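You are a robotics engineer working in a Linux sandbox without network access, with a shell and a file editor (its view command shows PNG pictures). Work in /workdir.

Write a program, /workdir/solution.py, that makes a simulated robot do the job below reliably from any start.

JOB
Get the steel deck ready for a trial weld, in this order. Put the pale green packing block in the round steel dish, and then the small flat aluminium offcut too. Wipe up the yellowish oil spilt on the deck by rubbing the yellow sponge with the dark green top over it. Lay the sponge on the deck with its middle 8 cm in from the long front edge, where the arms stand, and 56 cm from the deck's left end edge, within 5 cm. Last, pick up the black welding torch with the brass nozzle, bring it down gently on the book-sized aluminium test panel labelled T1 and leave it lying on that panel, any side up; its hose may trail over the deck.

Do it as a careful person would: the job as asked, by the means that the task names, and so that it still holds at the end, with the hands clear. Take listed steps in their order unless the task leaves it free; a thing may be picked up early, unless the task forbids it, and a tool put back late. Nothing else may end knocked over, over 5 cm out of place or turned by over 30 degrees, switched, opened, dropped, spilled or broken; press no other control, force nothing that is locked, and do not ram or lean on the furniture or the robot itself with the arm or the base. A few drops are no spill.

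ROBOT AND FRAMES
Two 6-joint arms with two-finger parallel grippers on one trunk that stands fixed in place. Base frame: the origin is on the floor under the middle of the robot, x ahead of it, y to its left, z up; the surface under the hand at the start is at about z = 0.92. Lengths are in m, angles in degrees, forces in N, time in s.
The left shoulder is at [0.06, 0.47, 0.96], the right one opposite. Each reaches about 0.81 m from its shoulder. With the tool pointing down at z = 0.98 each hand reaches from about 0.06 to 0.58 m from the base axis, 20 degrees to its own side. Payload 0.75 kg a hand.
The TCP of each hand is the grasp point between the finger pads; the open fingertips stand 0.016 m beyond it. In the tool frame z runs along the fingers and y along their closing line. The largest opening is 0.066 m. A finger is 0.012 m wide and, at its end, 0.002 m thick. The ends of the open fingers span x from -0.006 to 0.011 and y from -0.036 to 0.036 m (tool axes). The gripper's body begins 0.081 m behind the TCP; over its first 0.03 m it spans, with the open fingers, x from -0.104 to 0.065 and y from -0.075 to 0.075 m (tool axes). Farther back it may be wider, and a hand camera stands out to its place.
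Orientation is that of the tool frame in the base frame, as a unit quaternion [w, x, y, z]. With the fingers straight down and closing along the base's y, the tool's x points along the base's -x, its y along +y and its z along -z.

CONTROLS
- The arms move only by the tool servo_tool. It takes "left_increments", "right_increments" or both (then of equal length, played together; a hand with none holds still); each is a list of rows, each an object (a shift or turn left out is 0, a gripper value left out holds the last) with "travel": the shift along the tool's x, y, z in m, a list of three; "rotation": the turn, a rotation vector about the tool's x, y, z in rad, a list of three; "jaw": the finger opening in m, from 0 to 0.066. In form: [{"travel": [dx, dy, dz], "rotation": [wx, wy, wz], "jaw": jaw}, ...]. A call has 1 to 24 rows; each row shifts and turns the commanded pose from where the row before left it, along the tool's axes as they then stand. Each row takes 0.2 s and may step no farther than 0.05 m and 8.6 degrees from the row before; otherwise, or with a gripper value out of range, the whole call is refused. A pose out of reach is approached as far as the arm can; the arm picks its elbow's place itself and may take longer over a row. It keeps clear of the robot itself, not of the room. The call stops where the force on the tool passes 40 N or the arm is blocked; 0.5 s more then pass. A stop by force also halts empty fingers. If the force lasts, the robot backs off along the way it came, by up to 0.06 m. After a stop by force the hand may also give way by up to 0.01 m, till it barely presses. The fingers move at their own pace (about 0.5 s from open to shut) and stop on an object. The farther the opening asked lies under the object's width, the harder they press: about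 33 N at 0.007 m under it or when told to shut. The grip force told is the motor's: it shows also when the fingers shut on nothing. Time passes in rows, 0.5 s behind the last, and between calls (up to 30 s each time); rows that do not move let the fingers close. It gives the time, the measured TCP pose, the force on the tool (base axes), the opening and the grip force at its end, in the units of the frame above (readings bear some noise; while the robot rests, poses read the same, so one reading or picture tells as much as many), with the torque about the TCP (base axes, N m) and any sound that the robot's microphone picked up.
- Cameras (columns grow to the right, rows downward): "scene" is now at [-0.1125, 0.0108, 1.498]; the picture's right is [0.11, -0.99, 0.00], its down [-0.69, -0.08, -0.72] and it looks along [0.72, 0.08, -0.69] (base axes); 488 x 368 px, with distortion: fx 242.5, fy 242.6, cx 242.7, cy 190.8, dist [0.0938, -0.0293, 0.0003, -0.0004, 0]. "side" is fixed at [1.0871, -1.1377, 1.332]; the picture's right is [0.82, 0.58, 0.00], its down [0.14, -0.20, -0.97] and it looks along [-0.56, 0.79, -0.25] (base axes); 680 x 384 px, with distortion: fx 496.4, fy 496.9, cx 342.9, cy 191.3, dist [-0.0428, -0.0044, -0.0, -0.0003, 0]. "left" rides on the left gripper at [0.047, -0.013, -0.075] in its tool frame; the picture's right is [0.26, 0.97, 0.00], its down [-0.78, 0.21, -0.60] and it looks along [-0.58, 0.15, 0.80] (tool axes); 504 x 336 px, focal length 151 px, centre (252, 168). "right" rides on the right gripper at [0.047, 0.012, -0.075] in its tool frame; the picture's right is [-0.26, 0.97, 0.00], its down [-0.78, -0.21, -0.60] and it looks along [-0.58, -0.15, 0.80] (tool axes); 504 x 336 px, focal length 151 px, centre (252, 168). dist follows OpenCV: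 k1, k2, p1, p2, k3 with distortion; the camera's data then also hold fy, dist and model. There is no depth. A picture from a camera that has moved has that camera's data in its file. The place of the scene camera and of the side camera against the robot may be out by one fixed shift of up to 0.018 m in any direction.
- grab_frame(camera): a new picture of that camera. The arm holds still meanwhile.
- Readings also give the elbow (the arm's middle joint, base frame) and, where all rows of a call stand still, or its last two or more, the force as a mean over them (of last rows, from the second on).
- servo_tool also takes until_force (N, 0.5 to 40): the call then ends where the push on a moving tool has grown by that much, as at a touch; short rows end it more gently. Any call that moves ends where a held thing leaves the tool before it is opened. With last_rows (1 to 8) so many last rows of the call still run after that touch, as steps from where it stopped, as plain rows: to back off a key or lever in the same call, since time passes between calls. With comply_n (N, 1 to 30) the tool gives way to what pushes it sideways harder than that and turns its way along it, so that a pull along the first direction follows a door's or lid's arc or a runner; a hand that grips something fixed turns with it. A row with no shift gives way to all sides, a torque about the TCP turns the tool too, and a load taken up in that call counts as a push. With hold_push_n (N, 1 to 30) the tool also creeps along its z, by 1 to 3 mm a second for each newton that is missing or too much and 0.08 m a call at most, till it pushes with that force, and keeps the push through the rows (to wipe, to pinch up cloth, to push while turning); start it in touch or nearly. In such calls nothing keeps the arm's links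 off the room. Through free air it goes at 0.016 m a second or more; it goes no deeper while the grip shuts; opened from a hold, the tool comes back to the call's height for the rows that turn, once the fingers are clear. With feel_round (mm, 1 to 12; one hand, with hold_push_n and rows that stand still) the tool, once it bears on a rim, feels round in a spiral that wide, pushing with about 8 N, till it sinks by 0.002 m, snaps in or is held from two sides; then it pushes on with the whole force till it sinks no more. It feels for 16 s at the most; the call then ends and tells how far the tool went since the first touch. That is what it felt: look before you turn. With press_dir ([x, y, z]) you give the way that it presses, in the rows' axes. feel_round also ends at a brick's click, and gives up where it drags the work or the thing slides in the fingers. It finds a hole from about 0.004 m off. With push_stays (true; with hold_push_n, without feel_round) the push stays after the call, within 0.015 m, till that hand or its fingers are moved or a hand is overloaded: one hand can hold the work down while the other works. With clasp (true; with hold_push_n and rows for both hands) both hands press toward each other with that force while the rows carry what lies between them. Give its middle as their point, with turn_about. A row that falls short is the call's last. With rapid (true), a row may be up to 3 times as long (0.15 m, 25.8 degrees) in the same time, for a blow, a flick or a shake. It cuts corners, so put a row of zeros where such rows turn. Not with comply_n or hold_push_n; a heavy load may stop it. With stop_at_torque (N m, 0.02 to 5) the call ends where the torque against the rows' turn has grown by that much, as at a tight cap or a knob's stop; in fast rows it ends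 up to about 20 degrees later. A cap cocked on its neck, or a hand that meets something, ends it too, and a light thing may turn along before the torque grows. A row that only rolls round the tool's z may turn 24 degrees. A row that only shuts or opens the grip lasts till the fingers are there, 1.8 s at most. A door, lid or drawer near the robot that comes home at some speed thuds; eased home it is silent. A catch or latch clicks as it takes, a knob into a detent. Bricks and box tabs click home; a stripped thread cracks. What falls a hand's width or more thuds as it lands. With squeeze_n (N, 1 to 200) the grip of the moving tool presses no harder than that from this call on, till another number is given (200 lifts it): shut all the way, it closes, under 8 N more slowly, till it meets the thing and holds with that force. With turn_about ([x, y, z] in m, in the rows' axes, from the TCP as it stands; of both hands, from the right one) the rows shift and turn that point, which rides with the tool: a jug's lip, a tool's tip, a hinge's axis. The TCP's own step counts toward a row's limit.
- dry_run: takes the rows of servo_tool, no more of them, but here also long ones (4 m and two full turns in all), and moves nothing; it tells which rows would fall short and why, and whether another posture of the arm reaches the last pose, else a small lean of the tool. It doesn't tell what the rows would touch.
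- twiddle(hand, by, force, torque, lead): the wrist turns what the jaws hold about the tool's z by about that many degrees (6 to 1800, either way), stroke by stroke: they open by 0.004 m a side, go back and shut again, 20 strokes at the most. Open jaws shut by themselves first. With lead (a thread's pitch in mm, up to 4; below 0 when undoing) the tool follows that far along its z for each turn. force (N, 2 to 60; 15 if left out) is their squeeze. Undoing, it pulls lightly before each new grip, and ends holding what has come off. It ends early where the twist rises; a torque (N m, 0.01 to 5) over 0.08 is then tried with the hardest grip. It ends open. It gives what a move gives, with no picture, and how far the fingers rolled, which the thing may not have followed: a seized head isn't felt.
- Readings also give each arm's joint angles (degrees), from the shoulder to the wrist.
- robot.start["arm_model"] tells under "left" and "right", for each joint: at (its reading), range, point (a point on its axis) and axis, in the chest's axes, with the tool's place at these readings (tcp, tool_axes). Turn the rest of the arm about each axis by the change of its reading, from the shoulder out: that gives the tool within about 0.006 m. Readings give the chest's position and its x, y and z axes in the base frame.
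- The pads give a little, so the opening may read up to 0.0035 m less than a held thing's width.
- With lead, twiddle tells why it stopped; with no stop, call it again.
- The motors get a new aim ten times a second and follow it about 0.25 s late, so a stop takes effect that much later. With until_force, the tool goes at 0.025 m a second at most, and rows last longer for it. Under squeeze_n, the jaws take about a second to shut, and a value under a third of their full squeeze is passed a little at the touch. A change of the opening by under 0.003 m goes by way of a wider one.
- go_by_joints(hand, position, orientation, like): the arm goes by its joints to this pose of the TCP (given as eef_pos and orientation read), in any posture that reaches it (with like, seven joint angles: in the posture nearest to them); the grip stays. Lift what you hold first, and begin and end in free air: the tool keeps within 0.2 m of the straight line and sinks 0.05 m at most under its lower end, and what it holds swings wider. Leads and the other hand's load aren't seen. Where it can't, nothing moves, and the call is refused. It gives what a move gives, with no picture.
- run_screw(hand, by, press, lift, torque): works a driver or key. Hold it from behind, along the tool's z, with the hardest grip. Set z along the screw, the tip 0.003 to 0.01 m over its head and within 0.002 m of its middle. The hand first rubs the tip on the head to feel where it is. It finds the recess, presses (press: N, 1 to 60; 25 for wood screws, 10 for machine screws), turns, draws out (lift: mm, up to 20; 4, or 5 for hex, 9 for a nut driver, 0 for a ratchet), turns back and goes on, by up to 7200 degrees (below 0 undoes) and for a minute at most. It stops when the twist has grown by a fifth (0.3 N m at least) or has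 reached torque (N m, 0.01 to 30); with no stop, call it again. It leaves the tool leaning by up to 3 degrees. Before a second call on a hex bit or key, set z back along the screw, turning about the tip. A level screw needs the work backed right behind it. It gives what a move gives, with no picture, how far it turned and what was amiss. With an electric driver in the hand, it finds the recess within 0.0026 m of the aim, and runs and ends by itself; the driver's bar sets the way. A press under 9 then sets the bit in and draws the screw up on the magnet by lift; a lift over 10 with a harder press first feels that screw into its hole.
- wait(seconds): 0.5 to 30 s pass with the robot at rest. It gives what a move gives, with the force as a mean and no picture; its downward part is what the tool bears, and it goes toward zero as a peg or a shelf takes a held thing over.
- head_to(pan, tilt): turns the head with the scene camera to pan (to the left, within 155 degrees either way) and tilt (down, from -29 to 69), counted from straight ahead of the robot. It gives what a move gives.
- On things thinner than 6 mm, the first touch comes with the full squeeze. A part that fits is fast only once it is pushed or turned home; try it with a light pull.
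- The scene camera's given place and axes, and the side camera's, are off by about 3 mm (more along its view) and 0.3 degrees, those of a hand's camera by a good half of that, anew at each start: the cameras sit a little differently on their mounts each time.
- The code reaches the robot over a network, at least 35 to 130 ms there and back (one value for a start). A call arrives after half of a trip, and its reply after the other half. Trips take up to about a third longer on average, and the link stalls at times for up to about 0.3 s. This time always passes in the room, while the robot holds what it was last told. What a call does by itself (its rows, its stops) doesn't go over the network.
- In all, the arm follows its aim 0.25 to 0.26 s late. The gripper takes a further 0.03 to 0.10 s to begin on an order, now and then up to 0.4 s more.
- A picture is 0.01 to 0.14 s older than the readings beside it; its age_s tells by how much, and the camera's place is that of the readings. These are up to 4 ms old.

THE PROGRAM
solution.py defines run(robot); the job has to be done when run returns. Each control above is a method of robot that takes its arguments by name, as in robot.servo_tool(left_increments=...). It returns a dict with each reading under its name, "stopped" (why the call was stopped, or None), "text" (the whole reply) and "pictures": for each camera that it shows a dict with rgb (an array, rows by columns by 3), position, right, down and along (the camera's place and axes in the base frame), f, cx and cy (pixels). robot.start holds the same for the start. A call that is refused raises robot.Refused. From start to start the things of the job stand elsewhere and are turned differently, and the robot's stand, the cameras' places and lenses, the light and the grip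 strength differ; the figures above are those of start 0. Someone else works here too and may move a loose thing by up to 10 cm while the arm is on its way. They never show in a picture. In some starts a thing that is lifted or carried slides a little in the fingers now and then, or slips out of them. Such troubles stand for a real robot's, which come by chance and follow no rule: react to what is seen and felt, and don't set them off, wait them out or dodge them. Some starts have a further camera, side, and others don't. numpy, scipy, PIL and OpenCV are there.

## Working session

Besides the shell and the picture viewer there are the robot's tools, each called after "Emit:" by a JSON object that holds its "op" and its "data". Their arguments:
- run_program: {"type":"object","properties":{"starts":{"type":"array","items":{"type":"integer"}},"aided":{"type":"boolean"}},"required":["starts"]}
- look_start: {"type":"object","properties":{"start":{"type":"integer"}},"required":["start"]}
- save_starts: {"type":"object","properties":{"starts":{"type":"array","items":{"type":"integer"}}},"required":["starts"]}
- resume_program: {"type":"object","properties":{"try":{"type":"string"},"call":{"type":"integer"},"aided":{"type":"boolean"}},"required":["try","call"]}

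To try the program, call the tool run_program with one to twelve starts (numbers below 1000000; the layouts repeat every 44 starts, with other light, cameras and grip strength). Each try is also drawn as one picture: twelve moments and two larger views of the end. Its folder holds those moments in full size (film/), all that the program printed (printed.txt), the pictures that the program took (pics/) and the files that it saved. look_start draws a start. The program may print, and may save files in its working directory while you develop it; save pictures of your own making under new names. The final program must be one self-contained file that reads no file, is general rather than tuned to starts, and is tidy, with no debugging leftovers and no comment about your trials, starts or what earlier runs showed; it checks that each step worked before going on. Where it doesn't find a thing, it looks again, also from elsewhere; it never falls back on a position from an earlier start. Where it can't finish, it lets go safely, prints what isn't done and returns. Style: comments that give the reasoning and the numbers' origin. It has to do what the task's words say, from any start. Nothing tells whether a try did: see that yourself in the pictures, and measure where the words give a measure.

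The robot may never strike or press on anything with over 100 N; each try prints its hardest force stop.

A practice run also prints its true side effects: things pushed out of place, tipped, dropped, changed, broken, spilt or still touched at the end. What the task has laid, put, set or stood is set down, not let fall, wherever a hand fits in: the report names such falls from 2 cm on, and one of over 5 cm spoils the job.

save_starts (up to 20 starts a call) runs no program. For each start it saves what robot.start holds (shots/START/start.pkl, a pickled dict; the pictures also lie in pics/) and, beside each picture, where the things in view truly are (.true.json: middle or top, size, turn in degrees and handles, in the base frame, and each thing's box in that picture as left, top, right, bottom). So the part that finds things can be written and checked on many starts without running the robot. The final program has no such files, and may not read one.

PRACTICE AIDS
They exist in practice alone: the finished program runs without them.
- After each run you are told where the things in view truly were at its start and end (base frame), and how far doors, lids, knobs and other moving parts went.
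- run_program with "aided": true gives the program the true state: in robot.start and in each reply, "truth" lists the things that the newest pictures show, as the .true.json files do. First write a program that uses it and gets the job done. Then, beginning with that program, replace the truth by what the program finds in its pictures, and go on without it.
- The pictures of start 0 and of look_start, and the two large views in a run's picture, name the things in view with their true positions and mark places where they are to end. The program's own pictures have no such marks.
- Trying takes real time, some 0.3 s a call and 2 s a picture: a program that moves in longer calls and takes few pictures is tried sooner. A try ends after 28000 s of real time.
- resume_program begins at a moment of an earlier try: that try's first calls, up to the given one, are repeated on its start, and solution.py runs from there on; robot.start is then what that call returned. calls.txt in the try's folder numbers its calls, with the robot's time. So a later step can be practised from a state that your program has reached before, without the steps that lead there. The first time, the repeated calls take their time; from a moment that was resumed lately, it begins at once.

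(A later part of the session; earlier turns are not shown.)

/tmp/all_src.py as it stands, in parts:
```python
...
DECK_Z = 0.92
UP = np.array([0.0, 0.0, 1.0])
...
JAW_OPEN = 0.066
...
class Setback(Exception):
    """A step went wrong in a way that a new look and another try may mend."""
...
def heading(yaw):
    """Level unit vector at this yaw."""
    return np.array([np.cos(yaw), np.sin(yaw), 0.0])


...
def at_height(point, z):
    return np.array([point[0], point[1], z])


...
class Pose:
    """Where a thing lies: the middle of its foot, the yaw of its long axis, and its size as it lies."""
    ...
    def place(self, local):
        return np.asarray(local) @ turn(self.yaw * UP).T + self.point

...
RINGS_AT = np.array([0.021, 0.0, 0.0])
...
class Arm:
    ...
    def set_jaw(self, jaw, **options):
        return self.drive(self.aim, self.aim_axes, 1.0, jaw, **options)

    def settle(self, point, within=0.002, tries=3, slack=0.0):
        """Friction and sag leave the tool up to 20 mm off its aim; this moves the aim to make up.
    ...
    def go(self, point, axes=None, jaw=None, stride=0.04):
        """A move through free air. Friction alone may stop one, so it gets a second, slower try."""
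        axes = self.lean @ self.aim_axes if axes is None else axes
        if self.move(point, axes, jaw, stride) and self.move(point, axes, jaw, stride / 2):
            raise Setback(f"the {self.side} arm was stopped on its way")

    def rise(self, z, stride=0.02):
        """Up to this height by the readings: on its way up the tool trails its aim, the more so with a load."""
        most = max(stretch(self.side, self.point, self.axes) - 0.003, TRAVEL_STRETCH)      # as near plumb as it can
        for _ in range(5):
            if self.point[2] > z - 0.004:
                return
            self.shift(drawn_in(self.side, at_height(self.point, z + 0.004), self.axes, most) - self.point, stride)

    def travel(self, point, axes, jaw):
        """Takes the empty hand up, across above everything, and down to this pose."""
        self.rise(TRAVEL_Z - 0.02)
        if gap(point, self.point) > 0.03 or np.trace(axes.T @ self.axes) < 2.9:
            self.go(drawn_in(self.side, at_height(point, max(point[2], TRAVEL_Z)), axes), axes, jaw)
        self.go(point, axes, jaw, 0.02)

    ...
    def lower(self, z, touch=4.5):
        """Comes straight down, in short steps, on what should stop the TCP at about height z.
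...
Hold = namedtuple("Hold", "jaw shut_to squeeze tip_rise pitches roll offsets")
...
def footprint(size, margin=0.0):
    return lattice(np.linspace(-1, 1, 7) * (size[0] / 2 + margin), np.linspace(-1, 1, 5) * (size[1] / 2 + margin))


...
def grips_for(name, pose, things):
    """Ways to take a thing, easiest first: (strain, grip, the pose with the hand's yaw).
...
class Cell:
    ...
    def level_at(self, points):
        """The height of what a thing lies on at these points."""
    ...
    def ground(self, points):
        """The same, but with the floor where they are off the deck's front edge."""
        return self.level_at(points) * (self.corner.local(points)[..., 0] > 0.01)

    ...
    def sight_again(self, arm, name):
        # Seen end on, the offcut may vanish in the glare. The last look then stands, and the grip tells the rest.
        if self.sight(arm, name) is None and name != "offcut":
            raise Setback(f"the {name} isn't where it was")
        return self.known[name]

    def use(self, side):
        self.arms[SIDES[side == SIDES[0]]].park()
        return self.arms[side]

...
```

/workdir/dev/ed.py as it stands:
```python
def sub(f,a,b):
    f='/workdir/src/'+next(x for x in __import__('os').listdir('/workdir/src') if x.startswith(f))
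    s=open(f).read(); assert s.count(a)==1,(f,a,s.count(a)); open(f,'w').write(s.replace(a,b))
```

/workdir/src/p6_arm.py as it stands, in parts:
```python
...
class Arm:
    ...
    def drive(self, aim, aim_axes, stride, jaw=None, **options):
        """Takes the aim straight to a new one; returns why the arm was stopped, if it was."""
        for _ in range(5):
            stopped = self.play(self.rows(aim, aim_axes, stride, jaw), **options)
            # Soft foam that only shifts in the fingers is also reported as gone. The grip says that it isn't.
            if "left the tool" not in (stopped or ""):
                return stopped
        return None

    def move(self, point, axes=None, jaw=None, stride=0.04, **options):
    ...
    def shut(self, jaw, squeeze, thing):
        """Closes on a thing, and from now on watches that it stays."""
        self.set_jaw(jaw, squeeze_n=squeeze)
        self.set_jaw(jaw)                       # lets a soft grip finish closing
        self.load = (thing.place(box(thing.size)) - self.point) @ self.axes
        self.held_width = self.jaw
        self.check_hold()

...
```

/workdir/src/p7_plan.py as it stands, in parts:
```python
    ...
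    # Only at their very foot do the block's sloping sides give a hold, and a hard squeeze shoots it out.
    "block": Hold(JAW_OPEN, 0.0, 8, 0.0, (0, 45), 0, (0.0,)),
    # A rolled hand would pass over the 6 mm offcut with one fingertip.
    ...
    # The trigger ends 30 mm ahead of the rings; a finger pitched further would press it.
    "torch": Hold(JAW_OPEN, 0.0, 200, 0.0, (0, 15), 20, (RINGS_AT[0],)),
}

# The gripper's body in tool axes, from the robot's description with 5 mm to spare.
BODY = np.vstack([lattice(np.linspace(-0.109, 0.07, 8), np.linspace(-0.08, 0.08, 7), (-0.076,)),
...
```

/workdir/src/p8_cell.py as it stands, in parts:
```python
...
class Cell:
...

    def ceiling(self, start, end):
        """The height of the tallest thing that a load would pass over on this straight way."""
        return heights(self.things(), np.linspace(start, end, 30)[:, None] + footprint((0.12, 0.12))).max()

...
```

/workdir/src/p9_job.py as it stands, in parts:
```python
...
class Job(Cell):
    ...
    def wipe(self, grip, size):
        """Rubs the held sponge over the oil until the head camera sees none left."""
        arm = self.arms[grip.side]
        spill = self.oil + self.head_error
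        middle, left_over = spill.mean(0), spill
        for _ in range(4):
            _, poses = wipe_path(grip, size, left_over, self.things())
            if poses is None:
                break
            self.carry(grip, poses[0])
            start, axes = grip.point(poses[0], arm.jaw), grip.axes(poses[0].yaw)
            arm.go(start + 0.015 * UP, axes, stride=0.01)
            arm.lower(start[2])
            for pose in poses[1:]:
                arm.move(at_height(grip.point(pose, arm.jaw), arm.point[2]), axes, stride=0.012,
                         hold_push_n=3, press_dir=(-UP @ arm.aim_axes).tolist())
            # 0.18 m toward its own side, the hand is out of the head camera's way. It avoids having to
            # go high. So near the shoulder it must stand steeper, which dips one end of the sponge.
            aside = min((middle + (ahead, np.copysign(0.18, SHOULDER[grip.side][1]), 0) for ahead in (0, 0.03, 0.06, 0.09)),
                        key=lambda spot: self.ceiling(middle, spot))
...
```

```bash
cd /workdir; cat /tmp/a.txt; wc -l /tmp/t50_n.txt; PYTHONPATH=/workdir/dev python3 - <<'E'
from ed import sub
sub('p6','''            # Soft foam that only shifts in the fingers is also reported as gone. The grip says that it isn't.
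            if "left the tool" not in (stopped or ""):
                return stopped
        return None''','''            # Soft foam that only shifts in the fingers is also reported as gone. The grip says that it isn't.
            if "left the tool" not in (stopped or ""):
                return stopped
            self.reading = self.robot.wait(seconds=1.0)     # till the fingers rest, or the next move is stopped too
        return None''')
sub('p6','''        self.set_jaw(jaw, squeeze_n=squeeze)
        self.set_jaw(jaw)                       # lets a soft grip finish closing
''','''        for _ in range(4):
            self.set_jaw(jaw, squeeze_n=squeeze)
            self.set_jaw(jaw)                   # lets a soft grip finish closing
            if self.jaw < thing.size[1] + 0.003:
                break
            self.shift(0.003 * UP)              # the tips drag on the ground, which is enough to stall it
''')
sub('p7','''    "block": Hold(JAW_OPEN, 0.0, 8,''','''    "block": Hold(0.058, 0.0, 8,''')
sub('p7','''    "torch": Hold(JAW_OPEN, 0.0, 200, 0.0, (0, 15), 20, (RINGS_AT[0],)),
''','''    "torch": Hold(JAW_OPEN, 0.0, 200, 0.0, (0, 15), 20, (RINGS_AT[0],)),
    # Shut fingers that press on a thing from above.
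    "top": Hold(0.0, 0.0, 200, 0.0, (0, 45), 0, (0.0,)),
''')
sub('p8','''    def ceiling(self, start, end):''','''    def drag_free(self, name):
        """Presses on a thing that has fallen where the fingers don't get round it, and slides it to where they do."""
        thing, things = self.known[name], self.things(name)
        ways = grips_for("top", Pose(thing.point + thing.size[2] * UP, thing.yaw), things)
        if not ways:
            raise Setback(f"the {name} is out of reach")
        _, grip, top = ways[0]
        arm, axes = self.use(grip.side), grip.axes(top.yaw)
        arm.travel(grip.point(top, 0.0) - 0.06 * axes[:, 2], axes, JAW_OPEN)
        thing = self.sight_again(arm, name)
        best = (np.inf, None)
        for shift in [way * heading(yaw) for way in (0.015, 0.03, 0.05, 0.08) for yaw in np.arange(12) * np.pi / 6]:
            moved = Pose(thing.point + shift, thing.yaw, thing.size)
            moved.point[2] = self.ground(moved.point)
            under = moved.place(footprint(thing.size, 0.008))
            # It is to end no higher than it lies, and flat on one level.
            if DECK_Z <= moved.point[2] <= thing.point[2] and (self.ground(under) == moved.point[2]).all():
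                strains = [strain for strain, _, _ in grips_for(name, moved, things)] + [np.inf]
                best = min(best, (strains[0] + 20 * np.linalg.norm(shift), shift), key=lambda way: way[0])
        if best[1] is None:
            raise Setback(f"the {name} is hemmed in")
        point = grip.point(Pose(thing.point + thing.size[2] * UP, top.yaw), 0.0)
        arm.go(point + 0.025 * UP, axes, 0.0, 0.01)
        arm.settle(point + 0.025 * UP, 0.003, slack=0.005)
        arm.lower(point[2])
        goal = arm.point + best[1]
        arm.shift(-0.004 * UP)                  # some 8 N, and the tips grip it better than the steel does
        arm.shift(best[1], 0.006)
        arm.settle(goal, 0.004, slack=0.03)
        arm.rise(arm.point[2] + 0.03, 0.01)
        self.known[name] = Pose(at_height(thing.point + best[1], self.level_at(thing.point + best[1])), thing.yaw, thing.size)
        self.failed_grips = []

    def ceiling(self, start, end):''')
E
grep -n "def put_in_dish" -A16 src/p9_job.py
```

```text
111 /tmp/t50_n.txt
60:    def put_in_dish(self, name):
61-        self.survey("panel", "dish", *{name} - {"offcut"})
62-        if name == "offcut" and (name not in self.known or self.mishap is not None):
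63-            self.search_offcut()
64-        self.mishap = None
65-        # One that has fallen in is taken again and set down, if the fingers fit round it.
66-        if self.in_dish(name) and (name in self.finished or not grips_for(name, self.known[name], self.things(name))):
67-            return True
68-
69-        def onward(grip):
70-            return self.to_dish(grip)[0]
71-
72-        self.finished.discard(name)
73-        grip, by_relay = self.take(name, onward)
74-        grip, arm = grip.squared(), self.arms[grip.side]
75-        cost, pose = self.to_dish(grip)
76-        for _ in range(3):
```

```bash
cd /workdir && wc -l src/* && cat src/p0_head* src/p6_arm*
```

```text
  112 src/p0_head.py
  138 src/p1_view.py
  142 src/p2_solid.py
  117 src/p3_edges.py
   47 src/p4_deck.py
   71 src/p5_torch.py
  269 src/p6_arm.py
  164 src/p7_plan.py
  325 src/p8_cell.py
  310 src/p9_job.py
 1695 total
"""Gets the steel deck ready for a trial weld.

The head camera surveys the deck and says roughly where things are. The arm's
readings are some millimetres and degrees off, so every grasp is then aimed
with that hand's own camera, and every height is found by touch. Each step is
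checked by eye or by the grip and is tried again from a new look if it failed.

Lengths are in m, forces in N, angles in rad unless a name says degrees.
"""
from collections import namedtuple
from functools import partial

import cv2
import numpy as np
from scipy.optimize import least_squares
from scipy.spatial.transform import Rotation

DECK_Z = 0.92
UP = np.array([0.0, 0.0, 1.0])
SIDES = ("left", "right")

# The robot, from its description and its arm model.
SHOULDER = {"left": np.array([0.06, 0.47, 0.96]), "right": np.array([0.06, -0.47, 0.96])}
WRIST_TO_TCP = 0.2
ARM_LENGTH = 0.606          # upper arm and forearm, about half of it each
# Near that stretch, friction reads as a force that stops the arm, so it works well short of it where it can.
EASY_STRETCH, TRAVEL_STRETCH, FULL_STRETCH = 0.515, 0.55, 0.572
JAW_OPEN = 0.066
TRAVEL_Z = DECK_Z + 0.13    # an empty hand at any lean clears all that lies within its reach
TIP_BEYOND_TCP = 0.016

# The things' measured sizes: length, width, height.
PANEL_SIZE = (0.26, 0.15, 0.022)
BLOCK_SIZE = (0.072, 0.040, 0.016)
OFFCUT_SIZE = (0.060, 0.024, 0.006)
SPONGE_SIZE = (0.090, 0.060, 0.032)
PANEL_Z = DECK_Z + PANEL_SIZE[2]
DISH_RIM_RADIUS, DISH_RIM_Z = 0.073, DECK_Z + 0.042
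DISH_FLOOR_RADIUS, DISH_FLOOR_Z = 0.065, DECK_Z + 0.014


class Setback(Exception):
    """A step went wrong in a way that a new look and another try may mend."""


# ---------------------------------------------------------------- geometry

def turn(vector):
    """Rotation matrix of a rotation vector."""
    return cv2.Rodrigues(np.asarray(vector, float))[0]


def heading(yaw):
    """Level unit vector at this yaw."""
    return np.array([np.cos(yaw), np.sin(yaw), 0.0])


def bearing(vector):
    return float(np.arctan2(vector[1], vector[0]))


def wrap(angle, period=2 * np.pi):
    return (angle + period / 2) % period - period / 2


def gap(a, b):
    """Level distance between two points."""
    return float(np.hypot(a[0] - b[0], a[1] - b[1]))


def at_height(point, z):
    return np.array([point[0], point[1], z])


def oblong(length, width, z=0.0, radius=0.0):
    """Outline of a level rectangle about the origin, with rounded corners if asked."""
    points = []
    for quarter, (sx, sy) in enumerate(((1, 1), (-1, 1), (-1, -1), (1, -1))):
        corner = np.array([sx * (length / 2 - radius), sy * (width / 2 - radius), z])
        steps = np.linspace(0, 1, 4) if radius else [0.0]
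        points += [corner + radius * heading((quarter + s) * np.pi / 2) for s in steps]
    return np.array(points)


def box(size):
    """Corners of a box that stands on the origin."""
    return np.vstack([oblong(*size[:2]), oblong(*size)])


def lattice(xs, ys, zs=(0.0,)):
    return np.array([(x, y, z) for x in xs for y in ys for z in zs], float)


class Pose:
    """Where a thing lies: the middle of its foot, the yaw of its long axis, and its size as it lies."""

    def __init__(self, point, yaw=0.0, size=None):
        self.point = np.array(point, float)
        self.yaw = float(yaw)
        self.size = size

    def place(self, local):
        return np.asarray(local) @ turn(self.yaw * UP).T + self.point

    def local(self, points):
        return (np.asarray(points) - self.point) @ turn(self.yaw * UP)

    def inside(self, points):
        """How far inside its outline points lie, seen from above; negative outside."""
        return (np.array(self.size[:2]) / 2 - np.abs(self.local(points)[..., :2])).min(-1)


# ---------------------------------------------------------------- the arms

def tool_axes(yaw, pitch=0.0, roll=0.0):
    """Fingers down and closing across yaw, then leant forward (pitch) and to the left (roll)."""
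    return turn(yaw * UP) @ turn([roll, 0, 0]) @ turn([0, -pitch, 0]) @ np.diag([-1.0, 1.0, -1.0])


def nearer_side(point):
    return min(SIDES, key=lambda side: gap(point, SHOULDER[side]))


def stretch(side, points, axes):
    """Distance from the shoulder to the wrist with the TCP at these points."""
    return np.linalg.norm(points - WRIST_TO_TCP * axes[:, 2] - SHOULDER[side], axis=-1)


def wrist_bend(side, points, axes):
    """The sine of the angle by which the fingers point below the forearm's line, with the TCP at these points."""
    wrist = points - WRIST_TO_TCP * axes[:, 2] - SHOULDER[side]
    span, level = np.linalg.norm(wrist, axis=-1), np.linalg.norm(wrist[..., :2], axis=-1)
    slope = np.arctan2(wrist[..., 2], level) - np.arccos(np.minimum(span / ARM_LENGTH, 1.0))
    return np.sin(slope) * (wrist[..., :2] @ axes[:2, 2]) / level - np.cos(slope) * axes[2, 2]


def drawn_in(side, point, axes, most=TRAVEL_STRETCH):
    """The point, moved level toward the shoulder until the stretch is no more than this."""
    wrist = point - WRIST_TO_TCP * axes[:, 2] - SHOULDER[side]
    excess = np.hypot(wrist[0], wrist[1]) - np.sqrt(most ** 2 - wrist[2] ** 2)
    return point - max(excess, 0.0) * heading(bearing(wrist))


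class Arm:
    """One arm. Poses are where the hand truly is, as far as its error has been seen."""

    def __init__(self, robot, side):
        self.robot, self.side = robot, side
        self.reading = robot.start
        self.aim, self.aim_axes = self.read_pose()      # what the servo was last told
        self.error = np.zeros(3)                        # lean about x and y, and rise
        self.camera_offsets = []                        # seen along the closing line
        self.load = None                                # corners of what it holds, in tool axes
        self.held_width = 0.0
        self.parked = False

    def read_pose(self):
        w, x, y, z = self.reading[self.side + "_orientation"]
        return np.array(self.reading[self.side + "_eef_pos"]), Rotation.from_quat([x, y, z, w]).as_matrix()

    @property
    def lean(self):
        return turn([self.error[0], self.error[1], 0.0])

    @property
    def point(self):
        return self.read_pose()[0] + self.error[2] * UP

    @property
    def axes(self):
        return self.lean @ self.read_pose()[1]

    @property
    def yaw(self):
        return bearing(np.cross(self.axes[:, 1], UP))

    @property
    def jaw(self):
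        return self.reading[self.side + "_gripper_width"]

    @property
    def grip_force(self):
        return self.reading[self.side + "_grasp_force"]

    def rows(self, aim, aim_axes, stride, jaw=None):
        """Rows for a straight way from the present aim to a new one, which is noted as told."""
        spin = Rotation.from_matrix(self.aim_axes.T @ aim_axes).as_rotvec()
        shift = aim - self.aim
        count = int(max(1, np.ceil(np.linalg.norm(shift) / stride), np.ceil(np.linalg.norm(spin) / 0.14)))
        rows = [{"travel": (shift / count @ self.aim_axes @ turn(spin * i / count)).tolist(),
                 "rotation": (spin / count).tolist()} for i in range(count)]
        if jaw is not None:
            rows[0]["jaw"] = float(np.clip(jaw, 0.0, JAW_OPEN))
        self.aim, self.aim_axes = np.array(aim, float), aim_axes
        return rows

    def play(self, rows, **options):
        """Sends the rows; returns why they were stopped, if they were."""
        self.parked = False
        for first in range(0, len(rows), 24):
            self.reading = self.robot.servo_tool(**{self.side + "_increments": rows[first:first + 24]}, **options)
            stopped = self.reading["stopped"] or ("out of reach" if "out of reach" in self.reading["text"] else None)
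            if stopped or "hold_push_n" in options:
                self.aim, self.aim_axes = self.read_pose()      # these leave the servo aiming where the tool is
            self.check_hold()
            if stopped:
                return stopped
        return None

    def drive(self, aim, aim_axes, stride, jaw=None, **options):
        """Takes the aim straight to a new one; returns why the arm was stopped, if it was."""
        for _ in range(5):
            stopped = self.play(self.rows(aim, aim_axes, stride, jaw), **options)
            # Soft foam that only shifts in the fingers is also reported as gone. The grip says that it isn't.
            if "left the tool" not in (stopped or ""):
                return stopped
            self.reading = self.robot.wait(seconds=1.0)     # till the fingers rest, or the next move is stopped too
        return None

    def move(self, point, axes=None, jaw=None, stride=0.04, **options):
        axes = self.aim_axes if axes is None else self.lean.T @ axes
        return self.drive(np.asarray(point) - self.error[2] * UP, axes, stride, jaw, **options)

    def shift(self, by, stride=0.04):
        return self.drive(self.aim + by, self.aim_axes, stride)

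    def set_jaw(self, jaw, **options):
        return self.drive(self.aim, self.aim_axes, 1.0, jaw, **options)

    def settle(self, point, within=0.002, tries=3, slack=0.0):
        """Friction and sag leave the tool up to 20 mm off its aim; this moves the aim to make up.

        Up to slack, an error in height is left as it is.
        """
        for _ in range(tries):
            off = point - self.point
            off[2] -= np.clip(off[2], -slack, slack)
            if np.linalg.norm(off) < within or self.shift(0.85 * off * min(1.0, 0.02 / np.linalg.norm(off))):
                return

    def go(self, point, axes=None, jaw=None, stride=0.04):
        """A move through free air. Friction alone may stop one, so it gets a second, slower try."""
        axes = self.lean @ self.aim_axes if axes is None else axes
        if self.move(point, axes, jaw, stride) and self.move(point, axes, jaw, stride / 2):
            raise Setback(f"the {self.side} arm was stopped on its way")

    def rise(self, z, stride=0.02):
        """Up to this height by the readings: on its way up the tool trails its aim, the more so with a load."""
        most = max(stretch(self.side, self.point, self.axes) - 0.003, TRAVEL_STRETCH)      # as near plumb as it can
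        for _ in range(5):
            if self.point[2] > z - 0.004:
                return
            self.shift(drawn_in(self.side, at_height(self.point, z + 0.004), self.axes, most) - self.point, stride)

    def travel(self, point, axes, jaw):
        """Takes the empty hand up, across above everything, and down to this pose."""
        self.rise(TRAVEL_Z - 0.02)
        if gap(point, self.point) > 0.03 or np.trace(axes.T @ self.axes) < 2.9:
            self.go(drawn_in(self.side, at_height(point, max(point[2], TRAVEL_Z)), axes), axes, jaw)
        self.go(point, axes, jaw, 0.02)

    def park(self):
        """Out of the head camera's way and the other arm's."""
        if self.parked:
            return
        self.rise(TRAVEL_Z - 0.02)
        self.error = np.zeros(3)                # it goes with the posture
        point, axes = SHOULDER[self.side] + (0.21, 0.0, 0.19), tool_axes(0.0)
        self.go(point, axes, JAW_OPEN)
        # After a stop, the aim is known only to a degree or so. A move by joints sets it exactly.
        x, y, z, w = Rotation.from_matrix(axes).as_quat()
        self.reading = self.robot.go_by_joints(hand=self.side, position=point.tolist(), orientation=[w, x, y, z],
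                                               like=self.reading[self.side + "_joint angles"])
        self.parked = True

    def lower(self, z, touch=4.5):
        """Comes straight down, in short steps, on what should stop the TCP at about height z.

        On the way down, friction alone reads as 5 to 9 N upward. A touch is so many
        newtons beyond what the last free steps read; a 4 mm step adds up to 9 more.
        """
        free = 11.0
        while self.point[2] > z - 0.02:
            before = self.point[2]
            step = np.clip(before - (z + 0.01), 0.004, 0.012)
            stopped = self.shift(-step * UP)
            push = self.reading[self.side + "_contact_force"][2]
            if stopped or push > free + touch:
                self.shift(0.004 * UP)          # friction keeps it there, but now barely pressing
                return
            if before - self.point[2] > 0.75 * step:
                free = np.clip(push, 6.0, free)

    def shut(self, jaw, squeeze, thing):
        """Closes on a thing, and from now on watches that it stays."""
        for _ in range(4):
            self.set_jaw(jaw, squeeze_n=squeeze)
            self.set_jaw(jaw)                   # lets a soft grip finish closing
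            if self.jaw < thing.size[1] + 0.003:
                break
            self.shift(0.003 * UP)              # the tips drag on the ground, which is enough to stall it
        self.load = (thing.place(box(thing.size)) - self.point) @ self.axes
        self.held_width = self.jaw
        self.check_hold()

    def check_hold(self):
        if self.load is None:
            return
        # Fingers that were told to stop at a width show a loss by their force alone.
        if self.jaw < 0.5 * self.held_width or self.grip_force < 1.5:
            self.load = None
            raise Setback(f"the {self.side} hand lost its grip")

    def open_to(self, jaw):
        for _ in range(3):
            self.set_jaw(jaw, squeeze_n=200)
            if self.jaw > jaw - 0.001:
                return
            # The tips are dragging. A change of under 3 mm would not be made, hence the step back.
            self.drive(self.aim + 0.003 * UP, self.aim_axes, 1.0, min(self.jaw, jaw - 0.005))

    def release(self, jaw=JAW_OPEN):
        """Opens to this width, rises clear of what it held, and draws back along the fingers."""
        self.load, z = None, self.point[2]
        if jaw < JAW_OPEN:
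            self.set_jaw(jaw - 0.005, squeeze_n=200)        # a first little way lets a hard thing settle
        for _ in range(5):
            self.open_to(jaw)
            self.rise(z + 0.04, 0.01)
            if jaw < JAW_OPEN:
                break
            # The sponge is light and as wide as the opening, so it may cling. A pinch tells, and squares it up.
            self.set_jaw(0.04)
            if self.grip_force < 2.5:
                break
            # Opened 10 mm above the deck, it isn't wedged askew between the deck and the pads.
            for _ in range(12):
                if self.point[2] < z + 0.012 or self.shift(-0.006 * UP):
                    break
        self.drive(self.aim - 0.03 * self.axes[:, 2], self.aim_axes, 0.015, jaw)

    def hide_in(self, view):
        """Marks where this arm may stand in the head camera's picture."""
        cube = lattice((-1, 1), (-1, 1), (-1, 1))
        joints = (SHOULDER[self.side], np.array(self.reading[self.side + "_elbow"]),
                  self.point - WRIST_TO_TCP * self.axes[:, 2])
        for near, far in zip(joints, joints[1:]):
            view.hide(np.vstack([near + 0.035 * cube, far + 0.035 * cube]), 1)
        hand = np.vstack([cube * (0.075, 0.08, 0.06) - (0.02, 0, 0.14), cube * (0.01, 0.04, 0) + (0, 0, 0.016)])
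        for bulk in [hand] + ([] if self.load is None else [self.load]):
            view.hide(bulk @ self.axes.T + self.point, 3)

    def check_camera(self, view):
        """The camera sits a little off on its mount; the open fingers' inner edges show how far."""
        point, axes = self.read_pose()
        x, y = np.meshgrid(np.linspace(-0.002, 0.004, 7), np.arange(0.028, 0.041, 0.0001))
        edges = []
        for sign in (1, -1):
            across = np.stack([x, sign * y, np.full_like(x, TIP_BEYOND_TCP)], -1) @ axes.T + point
            light = sample(view.rgb.mean(2), view.project(across)).mean(1) + 1
            fall = np.log(light[:-12] / light[12:])
            if fall.max() < 0.5:
                return                  # something dark lies behind the fingertip
            edges.append(sign * np.average(y[6:-6, 0], weights=np.maximum(fall - fall.max() / 2, 0)))
        if abs(edges[0] - edges[1] - JAW_OPEN) < 0.005:
            self.camera_offsets.append(np.mean(edges))

    def look(self):
        view = View(self.robot.grab_frame(camera=self.side)["pictures"][self.side])
        if self.jaw > JAW_OPEN - 0.0005:
            self.check_camera(view)
        view.tcp, axes = self.read_pose()
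        view.eye -= axes[:, 1] * np.median(self.camera_offsets or [0.0])
        view.eye, view.axes = view.nudged(self.error)
        view.tcp = self.point
        for bulk in finger_bulks(self.jaw) + ([] if self.load is None else [self.load]):
            view.hide(bulk @ self.axes.T + self.point, 4)
        view.hidden[300:] = True        # the gripper's own body may show along the lower border
        return view.balance()
```

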